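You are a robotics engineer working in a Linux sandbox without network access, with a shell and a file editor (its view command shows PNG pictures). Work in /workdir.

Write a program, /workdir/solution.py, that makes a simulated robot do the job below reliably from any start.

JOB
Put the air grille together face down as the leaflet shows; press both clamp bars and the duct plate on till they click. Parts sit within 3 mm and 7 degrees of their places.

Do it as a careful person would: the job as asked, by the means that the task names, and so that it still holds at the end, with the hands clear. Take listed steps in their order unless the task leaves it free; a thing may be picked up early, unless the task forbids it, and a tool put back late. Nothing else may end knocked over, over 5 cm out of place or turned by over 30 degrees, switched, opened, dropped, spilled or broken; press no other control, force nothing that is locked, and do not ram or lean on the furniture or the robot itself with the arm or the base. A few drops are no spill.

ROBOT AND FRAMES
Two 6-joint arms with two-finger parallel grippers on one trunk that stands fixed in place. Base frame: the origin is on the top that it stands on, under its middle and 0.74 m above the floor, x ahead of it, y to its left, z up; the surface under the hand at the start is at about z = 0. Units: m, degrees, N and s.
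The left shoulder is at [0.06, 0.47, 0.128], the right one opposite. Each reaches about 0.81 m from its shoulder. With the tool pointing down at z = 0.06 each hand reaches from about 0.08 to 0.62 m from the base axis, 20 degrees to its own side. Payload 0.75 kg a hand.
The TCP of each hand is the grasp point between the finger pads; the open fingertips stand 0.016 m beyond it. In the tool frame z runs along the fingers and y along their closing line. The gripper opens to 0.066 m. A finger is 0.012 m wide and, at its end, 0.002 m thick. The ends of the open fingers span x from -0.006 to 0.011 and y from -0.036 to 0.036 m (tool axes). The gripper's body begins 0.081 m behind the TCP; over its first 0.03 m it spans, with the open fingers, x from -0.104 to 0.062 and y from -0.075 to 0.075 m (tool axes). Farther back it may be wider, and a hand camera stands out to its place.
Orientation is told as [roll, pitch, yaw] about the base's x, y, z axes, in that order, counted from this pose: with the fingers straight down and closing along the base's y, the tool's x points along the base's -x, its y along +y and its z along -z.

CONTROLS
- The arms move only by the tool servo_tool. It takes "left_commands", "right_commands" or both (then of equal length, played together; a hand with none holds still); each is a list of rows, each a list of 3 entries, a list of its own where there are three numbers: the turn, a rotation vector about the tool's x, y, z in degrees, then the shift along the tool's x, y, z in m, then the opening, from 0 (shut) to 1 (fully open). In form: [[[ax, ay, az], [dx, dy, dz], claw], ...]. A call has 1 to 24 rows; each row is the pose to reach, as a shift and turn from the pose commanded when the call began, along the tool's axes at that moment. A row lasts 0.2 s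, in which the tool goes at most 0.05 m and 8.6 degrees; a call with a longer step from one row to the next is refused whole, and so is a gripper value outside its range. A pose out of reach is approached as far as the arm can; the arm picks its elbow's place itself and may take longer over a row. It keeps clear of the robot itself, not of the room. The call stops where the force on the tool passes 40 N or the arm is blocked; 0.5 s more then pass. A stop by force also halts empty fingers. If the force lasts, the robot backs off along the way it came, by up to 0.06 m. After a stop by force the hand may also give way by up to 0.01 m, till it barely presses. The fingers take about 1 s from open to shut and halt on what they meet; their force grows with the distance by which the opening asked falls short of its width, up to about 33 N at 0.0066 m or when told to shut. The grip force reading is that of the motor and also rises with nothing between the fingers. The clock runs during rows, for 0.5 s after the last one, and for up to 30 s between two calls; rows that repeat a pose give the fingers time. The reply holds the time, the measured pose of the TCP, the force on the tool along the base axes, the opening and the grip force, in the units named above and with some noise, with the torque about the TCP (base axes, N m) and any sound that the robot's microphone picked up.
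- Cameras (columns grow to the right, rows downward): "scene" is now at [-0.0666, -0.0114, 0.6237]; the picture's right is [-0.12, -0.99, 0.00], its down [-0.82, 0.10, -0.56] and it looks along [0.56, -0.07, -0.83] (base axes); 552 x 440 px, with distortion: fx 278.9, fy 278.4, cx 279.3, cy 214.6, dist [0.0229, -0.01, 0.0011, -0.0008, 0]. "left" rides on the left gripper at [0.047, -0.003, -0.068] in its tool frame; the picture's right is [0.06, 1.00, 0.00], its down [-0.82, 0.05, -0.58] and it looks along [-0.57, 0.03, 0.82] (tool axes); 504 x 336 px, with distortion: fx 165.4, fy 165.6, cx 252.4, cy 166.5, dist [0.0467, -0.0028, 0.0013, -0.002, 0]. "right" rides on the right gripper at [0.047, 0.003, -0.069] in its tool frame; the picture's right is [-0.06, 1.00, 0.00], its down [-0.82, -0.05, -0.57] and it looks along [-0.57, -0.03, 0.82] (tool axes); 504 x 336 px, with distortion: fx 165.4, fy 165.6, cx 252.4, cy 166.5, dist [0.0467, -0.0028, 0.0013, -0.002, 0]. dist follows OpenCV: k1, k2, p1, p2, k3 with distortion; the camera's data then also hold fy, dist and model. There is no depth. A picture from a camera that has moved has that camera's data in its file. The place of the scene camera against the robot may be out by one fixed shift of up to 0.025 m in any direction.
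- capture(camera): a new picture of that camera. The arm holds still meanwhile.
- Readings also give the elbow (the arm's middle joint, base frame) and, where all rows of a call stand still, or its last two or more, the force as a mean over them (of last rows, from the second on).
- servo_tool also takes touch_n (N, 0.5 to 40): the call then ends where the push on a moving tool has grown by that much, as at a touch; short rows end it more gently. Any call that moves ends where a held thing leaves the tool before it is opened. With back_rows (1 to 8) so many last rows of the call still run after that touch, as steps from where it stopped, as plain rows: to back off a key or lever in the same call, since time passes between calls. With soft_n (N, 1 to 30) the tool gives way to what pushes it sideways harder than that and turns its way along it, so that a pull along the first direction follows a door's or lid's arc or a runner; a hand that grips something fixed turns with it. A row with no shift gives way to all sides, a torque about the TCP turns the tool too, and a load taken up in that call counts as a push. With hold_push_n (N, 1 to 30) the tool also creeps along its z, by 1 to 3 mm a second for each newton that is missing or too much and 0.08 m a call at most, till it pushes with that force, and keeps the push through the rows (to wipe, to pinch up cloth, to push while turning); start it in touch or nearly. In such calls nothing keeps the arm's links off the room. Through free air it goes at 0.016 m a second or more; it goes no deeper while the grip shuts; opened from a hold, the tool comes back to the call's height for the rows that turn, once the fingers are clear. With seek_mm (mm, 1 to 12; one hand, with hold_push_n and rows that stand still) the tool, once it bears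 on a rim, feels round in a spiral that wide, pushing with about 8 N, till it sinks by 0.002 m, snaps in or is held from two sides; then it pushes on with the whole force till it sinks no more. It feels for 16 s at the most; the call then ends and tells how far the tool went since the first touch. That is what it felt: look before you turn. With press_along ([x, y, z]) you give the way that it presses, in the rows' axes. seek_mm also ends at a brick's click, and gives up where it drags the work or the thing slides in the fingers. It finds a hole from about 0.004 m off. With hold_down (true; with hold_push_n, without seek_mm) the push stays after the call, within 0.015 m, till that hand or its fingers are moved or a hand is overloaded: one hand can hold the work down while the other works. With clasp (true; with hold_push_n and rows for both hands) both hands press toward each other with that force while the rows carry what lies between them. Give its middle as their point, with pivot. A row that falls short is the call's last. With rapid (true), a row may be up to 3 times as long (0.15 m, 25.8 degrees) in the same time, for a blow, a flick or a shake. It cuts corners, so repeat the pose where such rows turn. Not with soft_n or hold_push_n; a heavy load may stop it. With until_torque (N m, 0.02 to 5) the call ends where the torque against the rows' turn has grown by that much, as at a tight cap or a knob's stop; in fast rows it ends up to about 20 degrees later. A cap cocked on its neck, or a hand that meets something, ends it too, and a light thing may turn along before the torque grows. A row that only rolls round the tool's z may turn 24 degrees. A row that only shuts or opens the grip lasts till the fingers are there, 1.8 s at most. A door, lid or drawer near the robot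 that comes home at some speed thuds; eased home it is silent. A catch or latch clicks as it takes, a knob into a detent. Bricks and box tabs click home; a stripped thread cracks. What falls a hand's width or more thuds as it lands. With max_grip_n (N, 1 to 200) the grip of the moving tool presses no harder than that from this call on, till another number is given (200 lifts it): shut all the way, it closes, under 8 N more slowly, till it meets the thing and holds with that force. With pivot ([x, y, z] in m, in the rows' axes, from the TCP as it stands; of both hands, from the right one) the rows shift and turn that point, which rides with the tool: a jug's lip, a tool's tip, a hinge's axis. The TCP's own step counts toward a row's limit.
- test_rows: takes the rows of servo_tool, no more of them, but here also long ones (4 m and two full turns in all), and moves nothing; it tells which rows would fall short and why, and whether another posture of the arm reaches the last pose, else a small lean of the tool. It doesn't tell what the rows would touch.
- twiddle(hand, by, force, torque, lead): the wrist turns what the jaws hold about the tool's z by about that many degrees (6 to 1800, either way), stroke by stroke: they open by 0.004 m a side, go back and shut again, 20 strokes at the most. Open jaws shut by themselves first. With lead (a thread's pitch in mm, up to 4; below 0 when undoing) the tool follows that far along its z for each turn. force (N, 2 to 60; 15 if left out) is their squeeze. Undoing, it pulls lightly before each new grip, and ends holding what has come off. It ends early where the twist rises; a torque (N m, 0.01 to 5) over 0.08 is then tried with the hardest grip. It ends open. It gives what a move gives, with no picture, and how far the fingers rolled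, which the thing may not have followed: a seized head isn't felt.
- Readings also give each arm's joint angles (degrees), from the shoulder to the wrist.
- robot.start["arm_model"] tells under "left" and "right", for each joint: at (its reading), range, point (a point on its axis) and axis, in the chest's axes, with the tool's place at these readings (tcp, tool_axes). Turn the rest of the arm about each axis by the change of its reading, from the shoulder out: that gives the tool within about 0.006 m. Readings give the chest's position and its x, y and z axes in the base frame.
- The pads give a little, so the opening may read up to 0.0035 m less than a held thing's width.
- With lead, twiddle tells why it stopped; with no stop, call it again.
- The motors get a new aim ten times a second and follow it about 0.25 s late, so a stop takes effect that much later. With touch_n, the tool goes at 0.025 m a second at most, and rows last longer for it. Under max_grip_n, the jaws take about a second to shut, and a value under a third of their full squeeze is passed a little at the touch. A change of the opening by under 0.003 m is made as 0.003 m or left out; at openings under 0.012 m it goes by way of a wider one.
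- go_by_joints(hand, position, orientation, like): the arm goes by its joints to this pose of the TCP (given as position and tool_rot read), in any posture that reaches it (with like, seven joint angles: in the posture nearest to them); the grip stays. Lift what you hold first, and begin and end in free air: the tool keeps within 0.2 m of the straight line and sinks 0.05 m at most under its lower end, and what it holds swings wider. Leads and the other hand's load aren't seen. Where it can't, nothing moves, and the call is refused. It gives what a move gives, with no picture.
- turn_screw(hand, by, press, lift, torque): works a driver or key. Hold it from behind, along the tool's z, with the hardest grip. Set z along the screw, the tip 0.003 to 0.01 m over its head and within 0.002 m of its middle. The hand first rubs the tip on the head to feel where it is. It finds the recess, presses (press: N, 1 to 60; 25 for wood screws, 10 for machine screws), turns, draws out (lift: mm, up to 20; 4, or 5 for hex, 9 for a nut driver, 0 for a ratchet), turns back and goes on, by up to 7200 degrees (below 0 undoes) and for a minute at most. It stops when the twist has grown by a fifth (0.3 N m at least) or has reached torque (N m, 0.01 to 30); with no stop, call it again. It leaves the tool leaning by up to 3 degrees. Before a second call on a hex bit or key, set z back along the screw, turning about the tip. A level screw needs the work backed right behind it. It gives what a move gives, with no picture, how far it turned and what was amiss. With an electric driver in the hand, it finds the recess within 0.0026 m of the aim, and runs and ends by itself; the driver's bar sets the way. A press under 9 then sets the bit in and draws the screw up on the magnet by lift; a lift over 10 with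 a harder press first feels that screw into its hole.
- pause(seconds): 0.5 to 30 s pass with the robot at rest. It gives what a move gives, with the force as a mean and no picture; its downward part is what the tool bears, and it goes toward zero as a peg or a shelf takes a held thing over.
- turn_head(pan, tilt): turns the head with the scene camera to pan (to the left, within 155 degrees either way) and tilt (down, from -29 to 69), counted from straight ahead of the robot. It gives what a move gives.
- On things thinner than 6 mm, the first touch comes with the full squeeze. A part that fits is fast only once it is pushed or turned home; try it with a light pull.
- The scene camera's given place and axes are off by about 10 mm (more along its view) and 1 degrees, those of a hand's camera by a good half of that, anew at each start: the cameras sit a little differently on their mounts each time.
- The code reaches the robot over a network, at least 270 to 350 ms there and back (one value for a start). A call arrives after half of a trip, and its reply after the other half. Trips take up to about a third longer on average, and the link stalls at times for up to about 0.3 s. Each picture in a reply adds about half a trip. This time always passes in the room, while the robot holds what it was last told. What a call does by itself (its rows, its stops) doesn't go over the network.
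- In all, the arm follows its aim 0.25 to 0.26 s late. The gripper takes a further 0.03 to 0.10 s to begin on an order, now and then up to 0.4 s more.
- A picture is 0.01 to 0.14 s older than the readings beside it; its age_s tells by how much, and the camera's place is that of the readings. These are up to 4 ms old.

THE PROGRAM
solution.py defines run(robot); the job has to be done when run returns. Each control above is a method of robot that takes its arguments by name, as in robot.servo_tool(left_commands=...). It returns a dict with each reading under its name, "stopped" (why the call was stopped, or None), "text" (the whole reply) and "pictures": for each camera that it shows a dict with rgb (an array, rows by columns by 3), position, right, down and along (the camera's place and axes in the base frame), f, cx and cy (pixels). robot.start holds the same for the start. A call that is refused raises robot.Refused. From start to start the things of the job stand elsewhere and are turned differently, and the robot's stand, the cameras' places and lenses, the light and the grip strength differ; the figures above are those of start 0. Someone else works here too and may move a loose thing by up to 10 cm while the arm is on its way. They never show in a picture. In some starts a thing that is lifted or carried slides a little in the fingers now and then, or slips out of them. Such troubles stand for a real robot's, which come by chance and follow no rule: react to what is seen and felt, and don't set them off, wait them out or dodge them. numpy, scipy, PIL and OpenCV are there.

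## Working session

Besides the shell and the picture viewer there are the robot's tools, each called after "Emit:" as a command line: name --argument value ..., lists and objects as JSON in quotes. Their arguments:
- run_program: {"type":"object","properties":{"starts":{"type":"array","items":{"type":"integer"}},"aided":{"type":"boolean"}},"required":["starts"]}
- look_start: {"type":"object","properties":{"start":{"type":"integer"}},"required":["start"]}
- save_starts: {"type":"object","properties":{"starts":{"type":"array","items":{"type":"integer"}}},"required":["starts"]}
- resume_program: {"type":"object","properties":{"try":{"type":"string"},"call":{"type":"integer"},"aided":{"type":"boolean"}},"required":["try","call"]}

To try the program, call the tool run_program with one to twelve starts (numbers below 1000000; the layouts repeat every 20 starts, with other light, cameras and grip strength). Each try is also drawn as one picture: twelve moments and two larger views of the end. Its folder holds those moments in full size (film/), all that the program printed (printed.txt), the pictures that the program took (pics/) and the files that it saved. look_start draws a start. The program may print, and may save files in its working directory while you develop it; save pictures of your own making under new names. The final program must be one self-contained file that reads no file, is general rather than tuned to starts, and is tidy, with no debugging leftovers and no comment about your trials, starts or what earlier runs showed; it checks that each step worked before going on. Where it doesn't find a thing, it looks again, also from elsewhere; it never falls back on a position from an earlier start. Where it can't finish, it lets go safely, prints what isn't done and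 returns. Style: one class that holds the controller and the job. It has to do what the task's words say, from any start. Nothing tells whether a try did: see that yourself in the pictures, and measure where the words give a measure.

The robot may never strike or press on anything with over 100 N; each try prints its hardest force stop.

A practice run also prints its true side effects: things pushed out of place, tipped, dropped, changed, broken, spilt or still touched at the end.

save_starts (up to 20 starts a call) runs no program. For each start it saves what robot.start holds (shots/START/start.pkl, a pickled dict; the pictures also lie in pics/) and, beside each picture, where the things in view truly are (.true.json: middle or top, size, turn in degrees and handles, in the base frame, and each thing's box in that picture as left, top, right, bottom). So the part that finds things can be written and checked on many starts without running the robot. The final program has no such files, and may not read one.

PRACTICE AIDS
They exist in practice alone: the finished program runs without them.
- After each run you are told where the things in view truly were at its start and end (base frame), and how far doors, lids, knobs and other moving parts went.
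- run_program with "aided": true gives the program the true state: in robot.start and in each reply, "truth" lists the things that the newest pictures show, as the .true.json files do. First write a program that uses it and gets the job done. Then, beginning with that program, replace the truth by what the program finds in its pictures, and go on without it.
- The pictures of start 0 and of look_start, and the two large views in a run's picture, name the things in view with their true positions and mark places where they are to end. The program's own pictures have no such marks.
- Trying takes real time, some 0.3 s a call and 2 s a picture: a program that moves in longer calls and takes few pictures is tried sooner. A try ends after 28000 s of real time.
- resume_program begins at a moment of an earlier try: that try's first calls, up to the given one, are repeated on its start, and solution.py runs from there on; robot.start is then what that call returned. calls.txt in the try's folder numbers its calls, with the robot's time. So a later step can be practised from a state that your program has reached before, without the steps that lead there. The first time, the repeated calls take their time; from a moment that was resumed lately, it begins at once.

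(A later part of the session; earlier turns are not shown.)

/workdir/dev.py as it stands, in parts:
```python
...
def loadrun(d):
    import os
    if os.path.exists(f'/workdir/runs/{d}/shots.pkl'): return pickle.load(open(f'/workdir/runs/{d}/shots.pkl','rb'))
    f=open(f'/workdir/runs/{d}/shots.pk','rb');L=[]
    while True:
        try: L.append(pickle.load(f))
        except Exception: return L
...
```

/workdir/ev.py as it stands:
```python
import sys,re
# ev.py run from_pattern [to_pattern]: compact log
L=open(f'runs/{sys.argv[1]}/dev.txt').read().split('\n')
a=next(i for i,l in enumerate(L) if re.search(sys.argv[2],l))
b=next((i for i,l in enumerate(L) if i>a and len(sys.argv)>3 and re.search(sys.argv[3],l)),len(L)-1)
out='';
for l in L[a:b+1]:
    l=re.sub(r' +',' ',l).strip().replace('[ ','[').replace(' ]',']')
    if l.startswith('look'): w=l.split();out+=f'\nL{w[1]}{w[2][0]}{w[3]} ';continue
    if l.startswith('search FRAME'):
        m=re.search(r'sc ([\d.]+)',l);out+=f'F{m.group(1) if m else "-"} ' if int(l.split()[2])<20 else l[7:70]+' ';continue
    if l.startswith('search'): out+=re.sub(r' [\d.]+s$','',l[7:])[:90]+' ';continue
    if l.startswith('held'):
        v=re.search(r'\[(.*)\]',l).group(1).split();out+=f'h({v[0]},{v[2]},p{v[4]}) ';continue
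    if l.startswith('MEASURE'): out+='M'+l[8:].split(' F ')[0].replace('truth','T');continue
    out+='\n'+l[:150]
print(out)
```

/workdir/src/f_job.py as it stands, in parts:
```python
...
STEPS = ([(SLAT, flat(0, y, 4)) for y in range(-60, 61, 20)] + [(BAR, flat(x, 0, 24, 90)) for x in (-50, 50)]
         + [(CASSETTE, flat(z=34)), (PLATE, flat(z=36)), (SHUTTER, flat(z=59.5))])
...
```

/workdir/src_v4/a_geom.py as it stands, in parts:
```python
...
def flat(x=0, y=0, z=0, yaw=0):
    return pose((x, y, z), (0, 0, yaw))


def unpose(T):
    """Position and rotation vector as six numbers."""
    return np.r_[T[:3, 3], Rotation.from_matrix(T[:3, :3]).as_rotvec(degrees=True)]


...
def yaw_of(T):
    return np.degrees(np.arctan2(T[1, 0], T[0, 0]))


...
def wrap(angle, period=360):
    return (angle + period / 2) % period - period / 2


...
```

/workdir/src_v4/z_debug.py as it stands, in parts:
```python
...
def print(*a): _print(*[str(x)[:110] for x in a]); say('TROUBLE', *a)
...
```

```bash
cd /workdir; python ev.py 022_start3 "PLAN left BAR|PLAN right BAR" "END" | cut -c1-220
```

```text
PLAN left BAR 7 lean 10 at [461.9 269.2 5.7 0. 0. 89.8] tidy True
L60l#202 BAR 6 sc 0.77 d [0.2 -0.1 1.3 -0. 0.1 -0.1] [] 
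grip left 0 -> 10.7 #204 32.8
L61l#207 F0.78 h(-0.,0.2,p0.3) M[-12.5 0.3 36.6 0.5 -0.1 -0.2] T [-11.3 -0.6 37.] yaw 1 tilt 1
L62l#212 F0.73 h(-0.,0.2,p0.3) M[0.4 -1.3 24.4 -0.1 0.5 -0.] T [0.7 -2. 25.] yaw 1 tilt 1
L63l#215 F0.73 h(0.,0.,p0.) M[0.4 0.1 23.8 0. 0. 0.] T [0.7 -1. 24.] yaw 1 tilt 1
L64l#217 F0.68 h(0.,0.,p-0.) M[0. -0.2 11.4 0.1 -0.6 -0.3] T [0.7 -1. 12.] yaw 1 tilt 1
L65l#219 F0.69 h(-0.1,0.6,p1.) M[-1.2 0.3 1.9 -0.2 0.8 -0.2] T [-0.3 0. 2.] yaw 0 tilt 0
grip left 20 -> 19.7 #220 0.1
grip left 0 -> 10.7 #223 33.1
#227 servo_tool !! ['heard: snap'] {'hold_push_n': 22}
pressed [0.6 -1.9 -1.8] [-1.7, 2.7, 3.5]
grip left 20 -> 19.7 #229 0.1
L66l#233 F0.68 BAR 1 sc 0.81 d [0.1 0.8 -0.1 -0.2 -0.1 -0.1] [] 
CHECK clamp bar [0.1 0.8 -0.1 -0.2 -0.1 -0.1] truth [0.6 0. 0.] yaw 0 tilt 0 True
L67l#235 BAR 20 sc 0.80 d [-4.3 -6.2 -2.8 -0. -0.1 -2.] [] 
PLAN left BAR 8 lean 10 at [430.1 269. 6.2 -0. -0. -90.3] tidy True
L68l#237 BAR 6 sc 0.78 d [-0.7 -0.8 0.3 0. -0.1 -0.2] [] 
grip left 0 -> 10.7 #241 33.1
L69l#244 F0.62 h(0.,0.3,p-0.5) M[8.5 -1.7 38. -0.3 -0.2 -0.4] T [7.6 -1.3 39.] yaw 0 tilt 1
L70l#248 F0.59 h(-0.,0.,p0.) M[-0.2 0.9 23.8 -0. -0.5 -0.] T [-0.3 1.1 25.] yaw 0 tilt 1
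L71l#250 F0.56 h(0.,0.3,p-0.5) M[0.4 -0.3 12. -0.2 0.2 -0.2] T [-0.4 -0.9 13.] yaw 0 tilt 2
L72l#252 F0.60 h(0.1,1.1,p-1.7) M[0.9 0. 0.7 0.2 -1.5 -0.] T [-0.4 0.1 2.] yaw 0 tilt 1
grip left 20 -> 19.7 #253 0.1
grip left 0 -> 10.7 #256 32.2
#260 servo_tool !! ['heard: snap'] {'hold_push_n': 22}
pressed [2.2 -4.1 -1.4] [-2.1, 2.6, 3.2]
grip left 20 -> 19.7 #262 0.1
L73l#266 F0.65 BAR 1 sc 0.84 d [0. 0.6 0.1 -0.2 -0.1 -0.3] [] 
CHECK clamp bar [0. 0.6 0.1 -0.2 -0.1 -0.3] truth [0.6 0. 0.] yaw 0 tilt 0 True
L74r#269 CASSETTE 20 sc 0.79 d [-4.6 6. 0.3 -0.5 0.4 1.2] [] 
PLAN right CASSETTE 9 lean 0 at [232. -235. 9.3 -0.6 0.3 15.9] tidy True
L75r#271 CASSETTE 6 sc 0.81 d [-0.1 0.2 0.5 0.1 -0.1 0.1] [] 
grip right 0 -> 20.6 #273 33.1
L76l#276 F0.73 
L77l#278 F0.68 CASSETTE 15 sc 0.69 d [-0.2 1.5 0. 0.8 0.1 -0.4] [] M[0.3 1.6 27. 0.6 0.1 -0.] T [1.9 -1.1 25.] yaw 0 tilt 1
L78l#284 F0.77 CASSETTE 15 sc 0.66 d [-1. -0.2 0.2 0. 0. 0.1] [] M[-0.3 -0.6 12.8 -0. -0.1 0.] T [1.8 -3.1 11.] yaw 0 tilt 1
L79l#287 F0.76 CASSETTE 15 sc 0.75 d [2.5 -2. -1.1 -0. 0.4 0.1] [] M[0.7 -0.9 0.6 0.2 0.4 0.1] T [0.9 -1.1 0.] yaw 0 tilt 0
grip right 36 -> 35.7 #288 0.0
L80r#291 F0.64 CASSETTE 1 sc 0.62 d [0. -0.2 0.4 -0.5 0.1 -0.] [] 
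CHECK filter cassette [0. -0.2 0.4 -0.5 0.1 -0.] truth [0.9 -1.1 0.] yaw 0 tilt 0 True
L81r#294 PLATE 20 sc 0.20 d [4.5 20.3 -0.5 1.9 -0.3 3.7] [0.2] 
L82r#296 
L83r#298 
L84r#300 F0.70 PLATE 120 sc 0.57 d [-73.2 15.8 9.2 0.7 -0.1 3.4] [0.31, 0.24] 
>> HUNT True PLATE [435.8 -215.7 32.2] yaw 3 tilt 1 truth [431. -216. 32.] yaw -87.0 tilt 0
L85r#302 PLATE 20 sc 0.81 d [-0.8 0.9 1.5 -0.5 0.1 0.6] [] 
PLAN right PLATE 10 lean 0 at [434.9 -214.5 10.7 0.1 -0. 4.] tidy False
L86r#304 PLATE 6 sc 0.77 d [-0.5 0.1 0.1 -0. 0.1 -0.] [] 
grip right 0 -> 1.7 #307 32.7
L87l#310 F0.73 
L88l#312 F0.49 PLATE 15 sc 0.59 d [-0.6 -0.7 -2.3 -0.3 0.6 -3.6] [] M[-2.3 -2.5 17.9 -0.8 0.7 -3.] T [-1.1 -1.9 19.] yaw -3 tilt 1
L89l#318 F0.81 PLATE 15 sc 0.60 d [-0. 0.4 -0.4 0.2 0. 0.] [] M[-0.4 0.3 12.4 0.1 0.1 -0.] T [0. 0. 13.] yaw 0 tilt 0
L90l#321 F0.81 PLATE 15 sc 0.61 d [-0.2 -0.3 -0.5 -0.1 0.4 -0.1] [] M[-0.6 -0.6 0.4 -0.1 0.6 0.] T [-0.1 -1. 2.] yaw 0 tilt 0
#326 servo_tool !! ['heard: snap'] {'hold_push_n': 26}
pressed [0.3 1.7 -2.3] [-2.7, -6.6, 3.0]
grip right 16 -> 15.9 #328 0.1
L91r#332 F0.78 PLATE 1 sc 0.70 d [-0. 0. 0.1 -0.1 0.1 -0.] [] 
CHECK duct plate [-0. 0. 0.1 -0.1 0.1 -0.] truth [0. 0. 0.] yaw -1 tilt 0 True
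L92l#335 SHUTTER 20 sc 0.88 d [-3. 26.6 1.4 13.1 0.2 11.2] [0.73] 
PLAN left SHUTTER 11 lean 10 at [569.6 325.2 10.4 10.9 9.8 93.6] tidy True
L93l#337 SHUTTER 6 sc 0.79 d [-0.1 -0.6 -1.1 -1. 0.3 -0.3] [] 
grip left 0 -> 3.8 #341 32.8
L94l#345 F0.87 h(-0.8,-0.1,p0.3) M[-11.9 1.4 39.8 -0.5 0.8 1.2] T [-11.9 1.6 38.5] yaw 0 tilt 1
L95l#351 F0.86 h(-0.2,-0.1,p0.3) M[0.8 -1.3 25.6 -0.5 0.2 0.2] T [0.9 -1.1 24.5] yaw -1 tilt 0
L96l#356 F0.87 h(-0.,-0.,p0.) M[1.1 -1.1 26. -0.3 -0.1 -0.1] T [0.9 -1.1 25.5] yaw -1 tilt 1
L97l#358 F0.87 h(-0.1,-0.1,p0.1) M[-1. 1.3 26.1 0.6 0.1 -0.] T [-0.9 1.1 25.5] yaw -1 tilt 1
L98l#362 F0.87 h(-0.,0.1,p0.1) M[-0.4 0.1 27.4 -0. 0. 0.2] T [0. -0. 26.5] yaw -1 tilt 1
L99l#365 F0.79 h(-0.5,-0.3,p0.9) M[-0.9 0.7 1.5 -0.2 0.9 0.7] T [0.1 1. 0.5] yaw -1 tilt 0
grip left 16 -> 15.7 #366 0.0
L100l#369 F0.83 SHUTTER 1 sc 0.88 d [-0.1 0.7 1.8 0.4 -0.4 -0.3] [] 
CHECK draught shutter [-0.1 0.7 1.8 0.4 -0.4 -0.3] truth [0.1 1. 0.5] yaw -1 tilt 0 True
>> free_hands [] {'let_go': True} #369
TROUBLE The grille is assembled.
END 12 calls 373 time 833.2 rss 475
```

View /workdir/runs/022_start3/film.png

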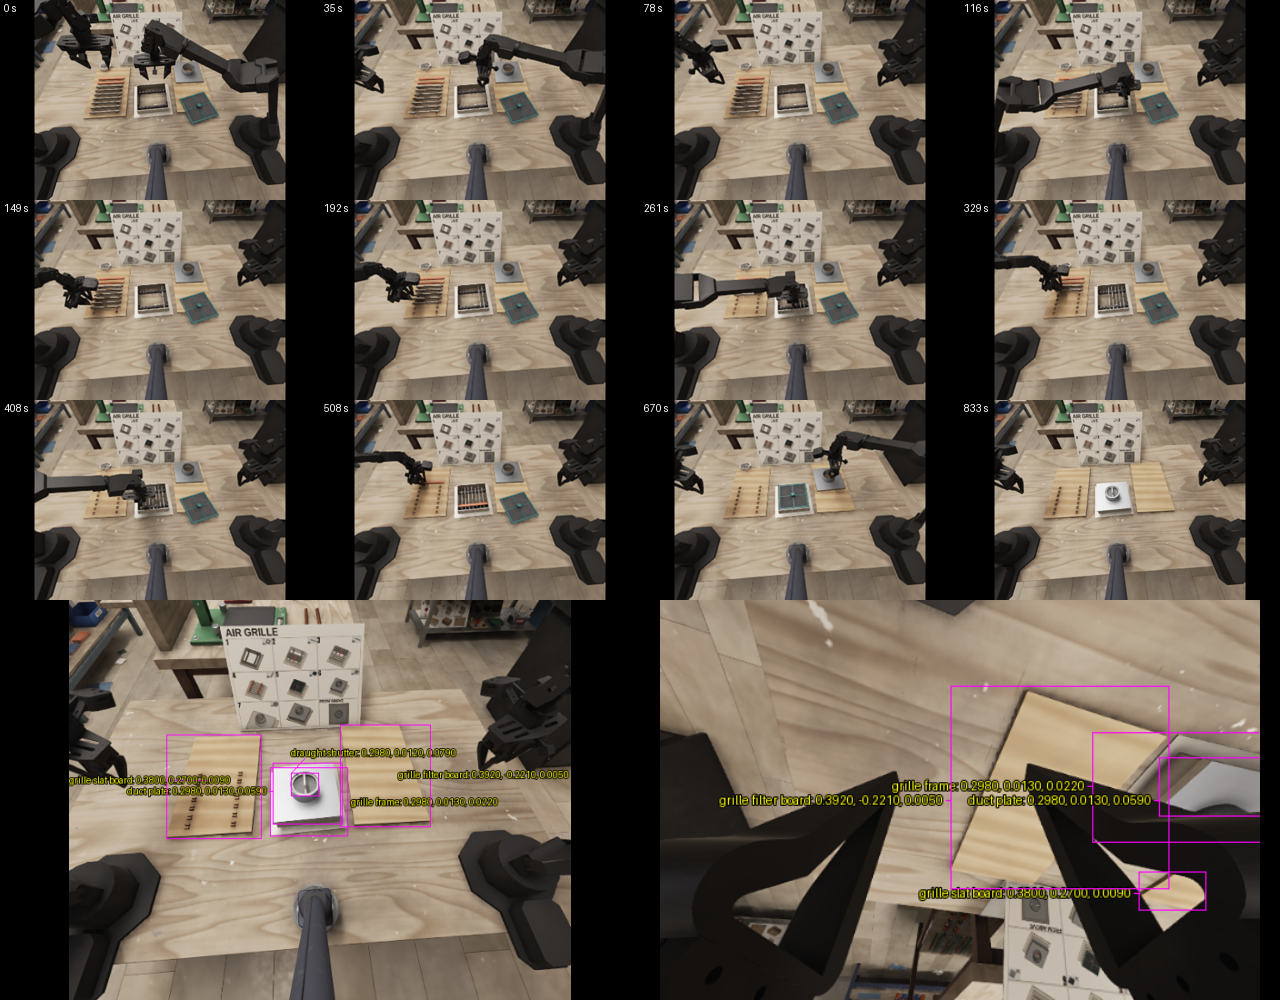

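Emit:
run_program --starts '[40,41,42,44,45,46,47,48,49,50]' --aided true

```text
start 40: the program ran to its end; ended at 743 s after 345 calls; force stops 0; side effects: none; picture: runs/023_start40/film.png
truly, at the start (base frame, m): grille frame middle [0.335, 0.02, 0.022], turned -84.0 degrees; grille slat middle [0.225, 0.27, 0.019], turned -90.0 degrees; grille slat middle [0.253, 0.27, 0.019], turned -90.0 degrees; grille slat middle [0.281, 0.27, 0.019], turned -90.0 degrees; grille slat middle [0.309, 0.27, 0.019], turned -90.0 degrees; grille slat middle [0.337, 0.27, 0.019], turned -90.0 degrees; grille slat middle [0.365, 0.27, 0.019], turned -90.0 degrees; grille slat middle [0.393, 0.27, 0.019], turned -90.0 degrees; filter cassette middle [0.237, -0.291, 0.021], turned 123.0 degrees; draught shutter middle [0.537, 0.302, 0.028], turned -70.0 degrees; clamp bar middle [0.427, 0.27, 0.014], turned 0.0 degrees; clamp bar middle [0.459, 0.27, 0.014], turned 0.0 degrees; duct plate middle [0.485, -0.225, 0.032], turned -90.0 degrees; grille filter board middle [0.39, -0.225, 0.005], turned -90.0 degrees; grille slat board middle [0.38, 0.27, 0.009], turned -90.0 degrees; air grille leaflet middle [0.676, 0.02, 0.133], turned -90.0 degrees
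truly, at the end (base frame, m): grille frame middle [0.338, 0.016, 0.022], turned -84.0 degrees; draught shutter middle [0.338, 0.017, 0.079], turned -83.0 degrees; duct plate middle [0.338, 0.016, 0.059], turned -174.0 degrees; grille slat board middle [0.379, 0.27, 0.009], turned -90.0 degrees; grille filter board middle [0.39, -0.225, 0.005], turned -90.0 degrees
The grille is assembled.

start 41: the program ran to its end; ended at 1093 s after 497 calls; force stops 0; side effects: none; picture: runs/023_start41/film.png
truly, at the start (base frame, m): grille frame middle [0.37, 0.02, 0.022], turned 2.0 degrees; grille slat middle [0.219, 0.288, 0.019], turned -95.0 degrees; grille slat middle [0.247, 0.285, 0.019], turned -95.0 degrees; grille slat middle [0.275, 0.283, 0.019], turned -95.0 degrees; grille slat middle [0.303, 0.28, 0.019], turned -95.0 degrees; grille slat middle [0.331, 0.278, 0.019], turned -95.0 degrees; grille slat middle [0.359, 0.276, 0.019], turned -95.0 degrees; grille slat middle [0.387, 0.273, 0.019], turned -95.0 degrees; filter cassette middle [0.25, -0.293, 0.021], turned -179.0 degrees; draught shutter middle [0.523, 0.301, 0.028], turned 2.0 degrees; clamp bar middle [0.42, 0.27, 0.014], turned -5.0 degrees; clamp bar middle [0.468, 0.136, 0.005], turned -95.0 degrees; duct plate middle [0.485, -0.225, 0.032], turned -90.0 degrees; grille slat board middle [0.374, 0.274, 0.009], turned -95.0 degrees; grille filter board middle [0.39, -0.225, 0.005], turned -90.0 degrees; air grille leaflet middle [0.676, 0.02, 0.133], turned -90.0 degrees
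truly, at the end (base frame, m): grille frame middle [0.381, 0.009, 0.022], turned 4.0 degrees; draught shutter middle [0.381, 0.009, 0.079], turned 3.0 degrees; duct plate middle [0.381, 0.009, 0.059], turned -176.0 degrees; grille slat board middle [0.373, 0.275, 0.009], turned -95.0 degrees; grille filter board middle [0.39, -0.225, 0.005], turned -90.0 degrees
The grille is assembled.

start 42: the program ran to its end; ended at 827 s after 379 calls; force stops 0; side effects: none; picture: runs/023_start42/film.png
truly, at the start (base frame, m): grille frame middle [0.29, 0.009, 0.022], turned -78.0 degrees; grille slat middle [0.168, 0.27, 0.019], turned -86.0 degrees; grille slat middle [0.196, 0.272, 0.019], turned -86.0 degrees; grille slat middle [0.224, 0.274, 0.019], turned -86.0 degrees; grille slat middle [0.252, 0.276, 0.019], turned -86.0 degrees; grille slat middle [0.28, 0.277, 0.019], turned -86.0 degrees; grille slat middle [0.308, 0.279, 0.019], turned -86.0 degrees; grille slat middle [0.336, 0.281, 0.019], turned -86.0 degrees; filter cassette middle [0.247, -0.25, 0.021], turned -89.0 degrees; draught shutter middle [0.46, 0.288, 0.028], turned -86.0 degrees; clamp bar middle [0.37, 0.283, 0.014], turned 4.0 degrees; clamp bar middle [0.402, 0.285, 0.014], turned 4.0 degrees; duct plate middle [0.442, -0.247, 0.032], turned -89.0 degrees; grille slat board middle [0.323, 0.28, 0.009], turned -86.0 degrees; grille filter board middle [0.347, -0.249, 0.005], turned -89.0 degrees; air grille leaflet middle [0.628, 0.002, 0.133], turned -89.0 degrees
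truly, at the end (base frame, m): grille frame middle [0.291, 0.009, 0.022], turned -78.0 degrees; draught shutter middle [0.291, 0.01, 0.079], turned -78.0 degrees; duct plate middle [0.291, 0.009, 0.059], turned -78.0 degrees; grille slat board middle [0.322, 0.28, 0.009], turned -86.0 degrees; grille filter board middle [0.347, -0.249, 0.005], turned -89.0 degrees
The grille is assembled.

start 44: the program ran to its end; ended at 914 s after 437 calls; force stops 0; side effects: none; picture: runs/023_start44/film.png
truly, at the start (base frame, m): grille frame middle [0.292, -0.018, 0.022], turned -83.0 degrees; grille slat middle [0.166, 0.238, 0.019], turned -89.0 degrees; grille slat middle [0.194, 0.239, 0.019], turned -89.0 degrees; grille slat middle [0.222, 0.239, 0.019], turned -89.0 degrees; grille slat middle [0.25, 0.239, 0.019], turned -89.0 degrees; grille slat middle [0.278, 0.24, 0.019], turned -89.0 degrees; grille slat middle [0.306, 0.24, 0.019], turned -89.0 degrees; grille slat middle [0.334, 0.24, 0.019], turned -89.0 degrees; filter cassette middle [0.198, -0.26, 0.021], turned -23.0 degrees; draught shutter middle [0.481, 0.264, 0.028], turned -170.0 degrees; clamp bar middle [0.368, 0.241, 0.014], turned 1.0 degrees; clamp bar middle [0.4, 0.241, 0.014], turned 1.0 degrees; duct plate middle [0.435, -0.275, 0.032], turned -90.0 degrees; grille slat board middle [0.321, 0.24, 0.009], turned -89.0 degrees; air grille leaflet middle [0.626, -0.03, 0.133], turned -90.0 degrees; grille filter board middle [0.34, -0.275, 0.005], turned -90.0 degrees
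truly, at the end (base frame, m): grille frame middle [0.296, -0.023, 0.022], turned -83.0 degrees; draught shutter middle [0.296, -0.022, 0.079], turned 97.0 degrees; duct plate middle [0.296, -0.023, 0.059], turned -83.0 degrees; grille filter board middle [0.34, -0.275, 0.005], turned -90.0 degrees; grille slat board middle [0.321, 0.242, 0.009], turned -90.0 degrees
stopped in row 4 (left hand): the held thing left the tool; the commanded pose is now the measured one
The grille is assembled.

start 45: the program ran to its end; ended at 984 s after 431 calls; force stops 0; side effects: none; picture: runs/023_start45/film.png
truly, at the start (base frame, m): grille frame middle [0.285, -0.029, 0.022], turned -90.0 degrees; grille slat middle [0.171, 0.216, 0.019], turned -89.0 degrees; grille slat middle [0.199, 0.217, 0.019], turned -89.0 degrees; grille slat middle [0.227, 0.217, 0.019], turned -89.0 degrees; grille slat middle [0.255, 0.218, 0.019], turned -89.0 degrees; grille slat middle [0.283, 0.219, 0.019], turned -89.0 degrees; grille slat middle [0.311, 0.22, 0.019], turned -89.0 degrees; grille slat middle [0.339, 0.22, 0.019], turned -89.0 degrees; filter cassette middle [0.24, -0.275, 0.021], turned -90.0 degrees; draught shutter middle [0.469, 0.32, 0.028], turned 67.0 degrees; clamp bar middle [0.372, 0.221, 0.014], turned 1.0 degrees; clamp bar middle [0.404, 0.222, 0.014], turned 1.0 degrees; duct plate middle [0.435, -0.275, 0.032], turned -90.0 degrees; grille slat board middle [0.326, 0.22, 0.009], turned -89.0 degrees; grille filter board middle [0.34, -0.275, 0.005], turned -90.0 degrees; air grille leaflet middle [0.626, -0.03, 0.133], turned -90.0 degrees
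truly, at the end (base frame, m): grille frame middle [0.289, -0.032, 0.022], turned -90.0 degrees; draught shutter middle [0.289, -0.031, 0.079], turned -90.0 degrees; duct plate middle [0.289, -0.032, 0.059], turned -90.0 degrees; grille filter board middle [0.34, -0.275, 0.005], turned -90.0 degrees; grille slat board middle [0.326, 0.22, 0.009], turned -89.0 degrees
stopped in row 5 (left hand): the held thing left the tool; the commanded pose is now the measured one
the frame is not where it was
The grille is assembled.

start 46: the program ran to its end; ended at 1123 s after 519 calls; force stops 0; side effects: none; picture: runs/023_start46/film.png
truly, at the start (base frame, m): grille frame middle [0.38, -0.033, 0.022], turned -170.0 degrees; grille slat middle [0.22, 0.218, 0.019], turned -88.0 degrees; grille slat middle [0.248, 0.219, 0.019], turned -88.0 degrees; grille slat middle [0.276, 0.22, 0.019], turned -88.0 degrees; grille slat middle [0.304, 0.221, 0.019], turned -88.0 degrees; grille slat middle [0.332, 0.221, 0.019], turned -88.0 degrees; grille slat middle [0.36, 0.222, 0.019], turned -88.0 degrees; grille slat middle [0.388, 0.223, 0.019], turned -88.0 degrees; filter cassette middle [0.227, -0.291, 0.021], turned 175.0 degrees; draught shutter middle [0.56, 0.296, 0.027], turned 132.0 degrees; clamp bar middle [0.422, 0.224, 0.014], turned 2.0 degrees; clamp bar middle [0.454, 0.225, 0.014], turned 2.0 degrees; duct plate middle [0.485, -0.275, 0.032], turned -90.0 degrees; grille slat board middle [0.375, 0.223, 0.009], turned -88.0 degrees; grille filter board middle [0.39, -0.275, 0.005], turned -90.0 degrees; air grille leaflet middle [0.676, -0.03, 0.133], turned -90.0 degrees
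truly, at the end (base frame, m): grille frame middle [0.359, -0.036, 0.022], turned 167.0 degrees; draught shutter middle [0.358, -0.035, 0.079], turned 165.0 degrees; duct plate middle [0.359, -0.036, 0.059], turned -103.0 degrees; grille filter board middle [0.39, -0.275, 0.005], turned -90.0 degrees; grille slat board middle [0.374, 0.223, 0.009], turned -88.0 degrees
the slat did not go in
The grille is assembled.

start 47: the program ran to its end; ended at 1359 s after 552 calls; force stops 0; side effects: none; picture: runs/023_start47/film.png
truly, at the start (base frame, m): grille frame middle [0.312, 0.051, 0.022], turned -100.0 degrees; grille slat middle [0.225, 0.32, 0.019], turned -90.0 degrees; grille slat middle [0.253, 0.32, 0.019], turned -90.0 degrees; grille slat middle [0.281, 0.32, 0.019], turned -90.0 degrees; grille slat middle [0.309, 0.32, 0.019], turned -90.0 degrees; grille slat middle [0.337, 0.32, 0.019], turned -90.0 degrees; grille slat middle [0.365, 0.32, 0.019], turned -90.0 degrees; grille slat middle [0.393, 0.32, 0.019], turned -90.0 degrees; filter cassette middle [0.269, -0.188, 0.021], turned -100.0 degrees; draught shutter middle [0.571, 0.345, 0.026], turned 129.0 degrees; clamp bar middle [0.427, 0.32, 0.014], turned 0.0 degrees; clamp bar middle [0.459, 0.32, 0.014], turned 0.0 degrees; duct plate middle [0.494, -0.206, 0.032], turned -89.0 degrees; grille slat board middle [0.38, 0.32, 0.009], turned -90.0 degrees; grille filter board middle [0.399, -0.208, 0.005], turned -89.0 degrees; air grille leaflet middle [0.681, 0.042, 0.133], turned -89.0 degrees
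truly, at the end (base frame, m): grille frame middle [0.317, 0.048, 0.022], turned -100.0 degrees; draught shutter middle [0.317, 0.046, 0.079], turned 80.0 degrees; duct plate middle [0.317, 0.048, 0.059], turned -10.0 degrees; grille slat board middle [0.38, 0.32, 0.009], turned -90.0 degrees; grille filter board middle [0.399, -0.208, 0.005], turned -89.0 degrees
the clamp bar is not where it was
the filter cassette did not go in
the filter cassette did not go in
the frame is not where it was
the frame is not where it was
stopped in row 7 (right hand): the held thing left the tool; the commanded pose is now the measured one
The grille is assembled.

start 48: the program ran to its end; ended at 763 s after 355 calls; force stops 0; side effects: none; picture: runs/023_start48/film.png
truly, at the start (base frame, m): grille frame middle [0.288, -0.016, 0.022], turned 88.0 degrees; grille slat middle [0.167, 0.275, 0.019], turned -97.0 degrees; grille slat middle [0.195, 0.271, 0.019], turned -97.0 degrees; grille slat middle [0.223, 0.268, 0.019], turned -97.0 degrees; grille slat middle [0.251, 0.264, 0.019], turned -97.0 degrees; grille slat middle [0.278, 0.261, 0.019], turned -97.0 degrees; grille slat middle [0.306, 0.257, 0.019], turned -97.0 degrees; grille slat middle [0.334, 0.254, 0.019], turned -97.0 degrees; filter cassette middle [0.19, -0.254, 0.021], turned -75.0 degrees; draught shutter middle [0.504, 0.282, 0.028], turned 100.0 degrees; clamp bar middle [0.368, 0.25, 0.014], turned -7.0 degrees; clamp bar middle [0.427, 0.312, 0.014], turned -12.0 degrees; duct plate middle [0.435, -0.275, 0.032], turned -90.0 degrees; grille slat board middle [0.321, 0.255, 0.009], turned -97.0 degrees; grille filter board middle [0.34, -0.275, 0.005], turned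 -90.0 degrees; air grille leaflet middle [0.626, -0.03, 0.133], turned -90.0 degrees
truly, at the end (base frame, m): grille frame middle [0.291, -0.016, 0.022], turned 88.0 degrees; draught shutter middle [0.291, -0.015, 0.079], turned 88.0 degrees; duct plate middle [0.291, -0.016, 0.059], turned -92.0 degrees; grille filter board middle [0.34, -0.275, 0.005], turned -90.0 degrees; grille slat board middle [0.321, 0.255, 0.009], turned -97.0 degrees
The grille is assembled.

start 49: the program ran to its end; ended at 774 s after 355 calls; force stops 0; side effects: none; picture: runs/023_start49/film.png
truly, at the start (base frame, m): grille frame middle [0.217, 0.023, 0.022], turned -91.0 degrees; grille slat middle [0.113, 0.258, 0.019], turned -85.0 degrees; grille slat middle [0.141, 0.261, 0.019], turned -85.0 degrees; grille slat middle [0.169, 0.263, 0.019], turned -85.0 degrees; grille slat middle [0.197, 0.265, 0.019], turned -85.0 degrees; grille slat middle [0.225, 0.268, 0.019], turned -85.0 degrees; grille slat middle [0.253, 0.27, 0.019], turned -85.0 degrees; grille slat middle [0.281, 0.272, 0.019], turned -85.0 degrees; filter cassette middle [0.14, -0.187, 0.021], turned 171.0 degrees; draught shutter middle [0.429, 0.351, 0.028], turned -89.0 degrees; clamp bar middle [0.315, 0.275, 0.014], turned 5.0 degrees; clamp bar middle [0.422, 0.2, 0.014], turned 161.0 degrees; duct plate middle [0.356, -0.321, 0.032], turned -96.0 degrees; grille filter board middle [0.29, -0.225, 0.005], turned -90.0 degrees; grille slat board middle [0.268, 0.271, 0.009], turned -85.0 degrees; air grille leaflet middle [0.576, 0.02, 0.133], turned -90.0 degrees
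truly, at the end (base frame, m): grille frame middle [0.217, 0.028, 0.022], turned -91.0 degrees; draught shutter middle [0.217, 0.026, 0.079], turned -91.0 degrees; duct plate middle [0.217, 0.028, 0.059], turned -91.0 degrees; grille slat board middle [0.267, 0.271, 0.009], turned -85.0 degrees; grille filter board middle [0.29, -0.225, 0.005], turned -90.0 degrees
The grille is assembled.

start 50: the program ran to its end; ended at 738 s after 345 calls; force stops 0; side effects: none; picture: runs/023_start50/film.png
truly, at the start (base frame, m): grille frame middle [0.289, -0.035, 0.022], turned -94.0 degrees; grille slat middle [0.175, 0.22, 0.019], turned -90.0 degrees; grille slat middle [0.203, 0.22, 0.019], turned -90.0 degrees; grille slat middle [0.231, 0.22, 0.019], turned -90.0 degrees; grille slat middle [0.259, 0.22, 0.019], turned -90.0 degrees; grille slat middle [0.287, 0.22, 0.019], turned -90.0 degrees; grille slat middle [0.315, 0.22, 0.019], turned -90.0 degrees; grille slat middle [0.343, 0.22, 0.019], turned -90.0 degrees; filter cassette middle [0.18, -0.299, 0.021], turned 139.0 degrees; draught shutter middle [0.475, 0.28, 0.028], turned -14.0 degrees; clamp bar middle [0.375, 0.176, 0.014], turned 179.0 degrees; clamp bar middle [0.452, 0.121, 0.014], turned -14.0 degrees; duct plate middle [0.434, -0.285, 0.032], turned -91.0 degrees; air grille leaflet middle [0.628, -0.043, 0.133], turned -91.0 degrees; grille filter board middle [0.338, -0.284, 0.005], turned -91.0 degrees; grille slat board middle [0.33, 0.22, 0.009], turned -90.0 degrees
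truly, at the end (base frame, m): grille frame middle [0.293, -0.036, 0.022], turned -94.0 degrees; draught shutter middle [0.293, -0.038, 0.079], turned -94.0 degrees; duct plate middle [0.293, -0.036, 0.059], turned -94.0 degrees; grille filter board middle [0.338, -0.284, 0.005], turned -91.0 degrees; grille slat board middle [0.33, 0.22, 0.009], turned -90.0 degrees
The grille is assembled.
```

```bash
cd /workdir; cat > chk.py <<'E'
from dev import *
import re,os
exec(open('src/f_job.py').read())
# chk.py RUNPREFIX: last true pose of every part against the frame
def T_of(t): return flat(*np.array(t['centre'][:2])*1000,t['centre'][2]*1000-t['size'][2]*500,t['yaw']+90*('bar' in t['name']))
for d in sorted(glob.glob(f'runs/{sys.argv[1]}*'),key=lambda d:int(d.split('start')[1])):
    r=os.path.basename(d);S=loadrun(r);last={}
    for sh in S:
        tr=sh['truth'] or []
        F=[t for t in tr if t['name']=='grille frame']
        if not F or sh['frame'] is None: continue
        F=T_of(F[0]);F=F@flat(yaw=180*round((yaw_of(sh['frame'])-yaw_of(F))/180))
        for i,(n,seat) in enumerate(sh['fitted']+[(None,None)]):
            if n is None:
                if i>=len(STEPS) or sh['held']: continue
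                k,seat=STEPS[i]
            else: k=globals()[n]
            for t in tr:
                if t['name'].endswith(k.name):
                    u=unpose(inv(F@seat)@T_of(t));u[5]=wrap(u[5],k.period)
                    if norm(u[:2])<9: last[i]=(u,t['tilt'])
    out=[]
    for name,ids in (('slat',range(7)),('bar',(7,8)),('cas',(9,)),('pl',(10,)),('sh',(11,))):
        U=[np.r_[norm(last[i][0][:3]),abs(last[i][0][5]),min(last[i][1],abs(180-last[i][1]))] for i in ids if i in last]
        out.append(f"{name}{len(U)} "+('%.1f/%.0f/%.0f'%tuple(np.max(U,0)) if U else '-'))
    txt=open(d+'/dev.txt').read()
    print(r,' '.join(out),'snaps',txt.count('snap'),'pops',txt.count('pop'),'thud',txt.count('thud'),'hunts',txt.count('HUNT'),'troubles',txt.count('TROUBLE')-1,re.findall(r'END.*',txt))
E
python chk.py 023; for s in 44 45 46; do echo == $s; grep -n -B14 -A22 "TROUBLE" runs/023_start$s/dev.txt | grep -v "search FRAME [0-9] \|search FRAME 1[0-9] " | cut -c1-170 | sed 's/  */ /g' | head -48; done
```

```text
023_start40 slat7 1.9/0/0 bar2 0.8/0/0 cas1 0.0/1/0 pl1 0.0/0/0 sh1 1.1/1/0 snaps 3 pops 0 thud 0 hunts 0 troubles 0 ['END 12 calls 345 time 742.5 rss 392']
023_start41 slat7 1.1/0/0 bar2 0.5/0/0 cas1 1.0/0/0 pl1 0.0/0/0 sh1 0.5/1/0 snaps 3 pops 0 thud 0 hunts 0 troubles 0 ['END 12 calls 497 time 1092.8 rss 392']
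023_start42 slat7 1.0/0/0 bar2 0.6/0/0 cas1 1.0/0/0 pl1 0.0/0/0 sh1 1.1/0/0 snaps 3 pops 0 thud 0 hunts 0 troubles 0 ['END 12 calls 379 time 826.8 rss 395']
023_start44 slat7 1.4/0/0 bar2 0.6/0/0 cas1 1.0/0/0 pl1 0.0/0/0 sh1 1.1/0/0 snaps 3 pops 0 thud 0 hunts 1 troubles 1 ['END 12 calls 437 time 914.1 rss 397']
023_start45 slat7 1.0/0/0 bar2 0.0/0/0 cas1 1.0/0/0 pl1 0.0/0/0 sh1 1.1/0/0 snaps 3 pops 0 thud 0 hunts 2 troubles 2 ['END 12 calls 431 time 983.5 rss 557']
023_start46 slat7 1.6/0/0 bar2 0.4/0/0 cas1 1.4/0/0 pl1 0.0/0/0 sh1 1.5/2/0 snaps 3 pops 0 thud 0 hunts 1 troubles 1 ['END 12 calls 519 time 1122.3 rss 421']
023_start47 slat7 1.1/1/0 bar2 1.3/0/0 cas1 1.0/1/0 pl1 0.0/0/0 sh1 2.1/0/0 snaps 3 pops 0 thud 0 hunts 4 troubles 6 ['END 12 calls 552 time 1358.9 rss 477']
023_start48 slat7 1.0/0/0 bar2 0.3/0/0 cas1 1.4/0/0 pl1 0.0/0/0 sh1 1.1/0/0 snaps 3 pops 0 thud 0 hunts 0 troubles 0 ['END 12 calls 355 time 762.5 rss 388']
023_start49 slat7 1.3/0/0 bar2 0.1/0/0 cas1 1.4/0/0 pl1 0.0/0/0 sh1 2.1/0/0 snaps 3 pops 0 thud 0 hunts 1 troubles 0 ['END 12 calls 355 time 774.3 rss 555']
023_start50 slat7 1.1/0/0 bar2 1.0/0/0 cas1 1.0/0/0 pl1 0.0/0/0 sh1 2.1/0/0 snaps 3 pops 0 thud 0 hunts 0 troubles 0 ['END 12 calls 345 time 738.2 rss 383']
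== 44
88- held d [ 0.1 0. 0.5 0. -0.8 -0. ]
89- MEASURE [-0.2 0. 0.5 0.5 0.3 0.1] truth [-0.9 -0.2 0. ] yaw 0 tilt 1 F [-1.0, 2.8, 0.8]
90- grip left 9 -> 9.9 #73 0.1
91- look 25 left #76 t=184.9 real=297
93- search SLAT 1 sc 0.93 d [-0.1 0.3 -0.1 0. -0.1 0.1] [] 0.1s
94- CHECK slat [-0.1 0.3 -0.1 0. -0.1 0.1] truth [-0.9 -0.2 0. ] yaw 0 tilt 0 True
95- look 26 left #78 t=190.2 real=300
96- search SLAT 12 sc 0.88 d [ 0.6 0.1 0.7 0. -0. 0.1] [] 0.3s
97-PLAN left SLAT 2 lean 10 at [223.5 237.1 9.7 0. 0. -88.6] tidy True
98- look 27 left #80 t=193.3 real=302
99- search SLAT 6 sc 0.85 d [-1.3 -0.2 0.3 -0.1 -0. 0.2] [] 0.3s
100- grip left 0 -> 1.9 #84 32.6
101- #85 servo_tool !! ['stopped in row 4 (left hand): the held thing left the tool; the commanded pose is now the measured one'] {}
102:TROUBLE stopped in row 4 (left hand): the held thing left the tool; the commanded pose is now the measured one
103->> free_hands [] {'let_go': False} #85
104->> find_frame [] {} #88
105- look 28 right #91 t=216.0 real=310
106- search FRAME 120 sc 0.70 d [ 2.2 -0.5 1.4 -0.2 -0.2 0.5] [0.45, 0.42] 4.2s
107- look 29 left #94 t=229.7 real=319
108- look 30 left #96 t=233.6 real=321
109- look 31 left #98 t=237.3 real=322
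111- search SLAT 120 sc 0.74 d [ 1. 3.2 9.3 10.2 0.8 0.1] [0.52, 0.52] 10.8s
112- search FLAT_SLAT 120 sc 0.49 d [ 1.3 7.3 23.2 -16.2 0.8 0.4] [0.38, 0.29] 10.1s
113->> HUNT True SLAT [224.1 239.3 19.1] yaw -89 tilt 10 truth [222. 241. 19.] yaw -89.0 tilt 0
114- look 32 left #100 t=265.3 real=361
115- search SLAT 20 sc 0.85 d [-1. 0.3 2.3 -0. -0.1 0.2] [] 0.2s
116-PLAN left SLAT 2 lean 10 at [225.7 240.5 11.6 8.6 -7.4 -88.5] tidy False
117- look 33 left #102 t=268.1 real=362
118- search SLAT 6 sc 0.86 d [-1.4 -0.6 -1. -0. 0. -0. ] [0.28] 0.3s
119- grip left 0 -> 1.9 #106 32.5
120- look 34 left #109 t=281.9 real=369
122- held d [ 1.3 0. -0.6 0. 1. -0. ]
123- MEASURE [13.1 -3.5 58.5 -0.7 1.9 0.1] truth [13.2 -3.8 57. ] yaw 0 tilt 2 F [1.0, -0.8, -2.3]
124- look 35 left #113 t=287.9 real=373
--
413- look 108 left #426 t=889.2 real=808
415- held d [ 0.1 0.1 0. 0.3 -0.2 0. ]
416- MEASURE [ 0.4 0.5 27.2 0.2 -0.1 -0. ] truth [ 0.1 1. 26.5] yaw 0 tilt 1 F [-0.9, -0.1, -0.9]
417- look 109 left #429 t=895.4 real=813
419- held d [ 0.2 -0.2 -0.1 -0.2 -0.5 -0.2]
420- MEASURE [-1.3 -0.7 2.4 0.1 -0.3 -0.2] truth [-1. 0.1 1.5] yaw 0 tilt 1 F [0.1, -1.4, 2.8]
421- grip left 16 -> 16.0 #430 0.1
422- look 110 left #433 t=902.6 real=817
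424- search SHUTTER 1 sc 0.86 d [-0.7 -0.3 1.4 -0.6 -0.3 0.8] [] 0.6s
425- CHECK draught shutter [-0.7 -0.3 1.4 -0.6 -0.3 0.8] truth [-1. 0.1 0.5] yaw 0 tilt 0 True
426->> free_hands [] {'let_go': True} #433
427:TROUBLE The grille is assembled.
428-END 12 calls 437 time 914.1 rss 397
== 45
134- held d [-0. 0. 0.2 0. 0.2 -0. ]
135- MEASURE [ 0.2 0.8 0.7 -0.2 1.1 -0.2] truth [1. 0. 1.] yaw 0 tilt 0 F [-1.7, 2.7, -0.8]
136- grip left 9 -> 9.8 #122 0.1
137- look 37 left #125 t=286.2 real=374
139- search SLAT 1 sc 0.85 d [-0.9 0.6 0.1 0.5 -1.7 -0.1] [] 0.1s
140- CHECK slat [-0.9 0.6 0.1 0.5 -1.7 -0.1] truth [1. 0. 0.] yaw 0 tilt 0 True
141- look 38 left #127 t=291.4 real=377
142- search SLAT 12 sc 0.85 d [-0.2 -0.3 -0.8 -0. -0. 0. ] [0.66] 0.3s
143-PLAN left SLAT 4 lean 10 at [284. 215.1 8.2 0. 0. 90.9] tidy True
144- look 39 left #129 t=294.6 real=379
145- search SLAT 6 sc 0.81 d [ 0.5 -0.1 1.2 -0. -0. 0. ] [] 0.2s
146- grip left 0 -> 1.8 #133 28.1
147- #134 servo_tool !! ['stopped in row 5 (left hand): the held thing left the tool; the commanded pose is now the measured one'] {}
148:TROUBLE stopped in row 5 (left hand): the held thing left the tool; the commanded pose is now the measured one
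149->> free_hands [] {'let_go': False} #134
150->> find_frame [] {} #137
151- look 40 right #140 t=317.8 real=387
152- search FRAME 120 sc 0.73 d [ 1.3 1.3 1.1 -0.3 -0.4 -0.9] [0.56, 0.51] 4.5s
153- look 41 left #143 t=331.7 real=398
154- look 42 left #145 t=335.6 real=399
155- look 43 left #147 t=339.6 real=401
157- search SLAT 120 sc 0.70 d [ 1.8 -2.5 13.4 -9.5 -3.7 -0.7] [0.5, 0.49] 9.6s
158- search FLAT_SLAT 120 sc 0.44 d [ 1. -5. 23.8 34.7 -2.7 0.4] [0.38, 0.33] 9.4s
159->> HUNT True SLAT [286.8 217. 23.2] yaw 90 tilt 10 truth [284. 220. 24.] yaw -89.0 tilt 3
160- look 44 left #149 t=365.4 real=435
161- search SLAT 20 sc 0.82 d [ 0.7 -0. -0.3 0. 0. 0.1] [0.63] 0.2s
162-PLAN left SLAT 4 lean 10 at [288.5 218.4 13.1 -4.5 -10.4 89.6] tidy False
163- look 45 left #151 t=368.4 real=437
164- search SLAT 6 sc 0.81 d [-0.4 -0.4 1.8 0. 0.1 0. ] [] 0.3s
165- grip left 0 -> 1.8 #154 27.7
166- look 46 left #157 t=379.9 real=443
168- held d [-0.6 -0. 0.5 -0. 0.8 -0. ]
169- MEASURE [-8.9 5.3 58.5 -0.2 -0.2 -1.2] truth [-9. 5. 58.] yaw -1 tilt 1 F [-2.3, 4.3, -1.6]
170- look 47 left #161 t=386.2 real=447
--
348- look 91 right #350 t=741.9 real=679
350- search CASSETTE 1 sc 0.67 d [ 0.1 0.1 -0.1 0.1 -0.4 0.1] [] 0.3s
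351- CHECK filter cassette [ 0.1 0.1 -0.1 0.1 -0.4 0.1] truth [0. 0. 0.] yaw 0 tilt 0 True
352- look 92 right #353 t=753.5 real=692
353- search PLATE 20 sc 0.76 d [ 3.3 -9. 2.4 0.9 -0.3 -2.5] [] 0.5s
354-PLAN right PLATE 10 lean 0 at [ 427.4 -280.4 11.4 0.9 -0.3 -1.7] tidy True
355- look 93 right #355 t=757.0 real=694
356- search PLATE 6 sc 0.72 d [ 0.4 -0.8 -0.1 -0.2 -0. -0. ] [] 0.4s
357- grip right 0 -> 3.2 #359 27.9
358- look 94 left #362 t=771.9 real=702
360- look 95 left #364 t=779.2 real=714
362:TROUBLE the frame is not where it was
363->> free_hands [] {'let_go': False} #364
== 46
195- held d [ 0.1 0. 0.3 0. -0.5 -0. ]
196- MEASURE [-1.6 1.2 41.3 0.2 -0.5 -0. ] truth [ 2. 1.1 40. ] yaw 0 tilt 1 F [-1.2, 0.8, -1.7]
197- look 54 left #210 t=474.8 real=511
199- held d [ 0. -0. 0. -0. -0. 0.]
200- MEASURE [ 0.1 -0.1 43.3 -0. 0.1 -0. ] truth [ 3.4 -0.6 42. ] yaw 0 tilt 1 F [3.2, -4.9, 0.5]
201- look 55 left #212 t=477.9 real=514
203- held d [ 0. 0. 0. -0. 0. 0.]
204- MEASURE [ 1.3 -1.5 34.6 -0.3 -0.3 -0.3] truth [ 4.6 -1.3 36. ] yaw 0 tilt 3 F [2.3, -6.2, 0.5]
205- look 56 left #217 t=486.7 real=520
207- held d [-0. 0. -0. -0. -0. -0.]
208- MEASURE [-0.9 -0.1 8.1 -0.6 -0.7 -0.3] truth [ 2.2 0.1 17. ] yaw 0 tilt 16 F [-1.7, 4.5, 5.5]
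209:TROUBLE the slat did not go in
210->> free_hands [] {'let_go': False} #217
211->> find_frame [] {} #220
212- look 57 right #223 t=502.0 real=528
213- search FRAME 120 sc 0.81 d [ 0.2 0.9 0.1 0.3 -0.5 -0.3] [0.59, 0.56] 4.5s
214- look 58 left #226 t=516.6 real=541
216- held d [ 1. 0. -0. -0. -0. -0.]
217- MEASURE [11.2 0.6 56.2 0.2 -0.6 -0.5] truth [12.4 0.6 65. ] yaw 0 tilt 16 F [0.8, -2.2, -0.4]
218- look 59 left #230 t=522.9 real=546
220- held d [ 1.7 0. 10.1 0. -16. 0. ]
221- MEASURE [ 1.4 0.9 54.1 0.2 -15.9 0.1] truth [ 2.2 0.1 53. ] yaw 0 tilt 15 F [-1.4, 2.1, -1.3]
222- look 60 left #232 t=525.9 real=549
224- held d [-0.1 0. -0.3 -0. 0.5 0. ]
225- MEASURE [-0.4 1. 42.6 0.5 0.9 0.1] truth [ 2.2 0.1 42. ] yaw 0 tilt 1 F [-2.6, 5.2, -1.5]
226- look 61 left #236 t=531.9 real=553
228- held d [-0. 0. -0. 0. 0. 0.]
229- MEASURE [-0.1 0.4 42.7 0.1 -0.1 0. ] truth [ 2.2 0.1 42. ] yaw 0 tilt 1 F [-0.1, 2.4, -0.8]
230- look 62 left #238 t=534.9 real=556
--
469- look 124 left #508 t=1096.2 real=934
471- held d [ 0. -0. -0. -0. -0. -0.2]
472- MEASURE [ 0.7 -0.8 26.8 -0.3 -0.1 -0.3] truth [ 1.2 -0.7 26.5] yaw -3 tilt 0 F [2.8, -7.3, 0.5]
473- look 125 left #511 t=1102.5 real=939
475- held d [-0.4 0. 0.1 -0. 0.5 0.1]
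476- MEASURE [-2.6 0.1 1.5 0.2 0.5 -0.3] truth [-1.2 0.7 0.5] yaw -2 tilt 0 F [1.5, -1.5, 0.8]
477- grip left 16 -> 15.9 #512 0.0
478- look 126 left #515 t=1110.0 real=943
480- search SHUTTER 1 sc 0.86 d [-1.2 0.6 1.3 -0.5 0.1 -2.7] [] 0.5s
481- CHECK draught shutter [-1.2 0.6 1.3 -0.5 0.1 -2.7] truth [-1.2 0.7 0.5] yaw -2 tilt 0 True
482->> free_hands [] {'let_go': True} #515
483:TROUBLE The grille is assembled.
484-END 12 calls 519 time 1122.3 rss 421
```

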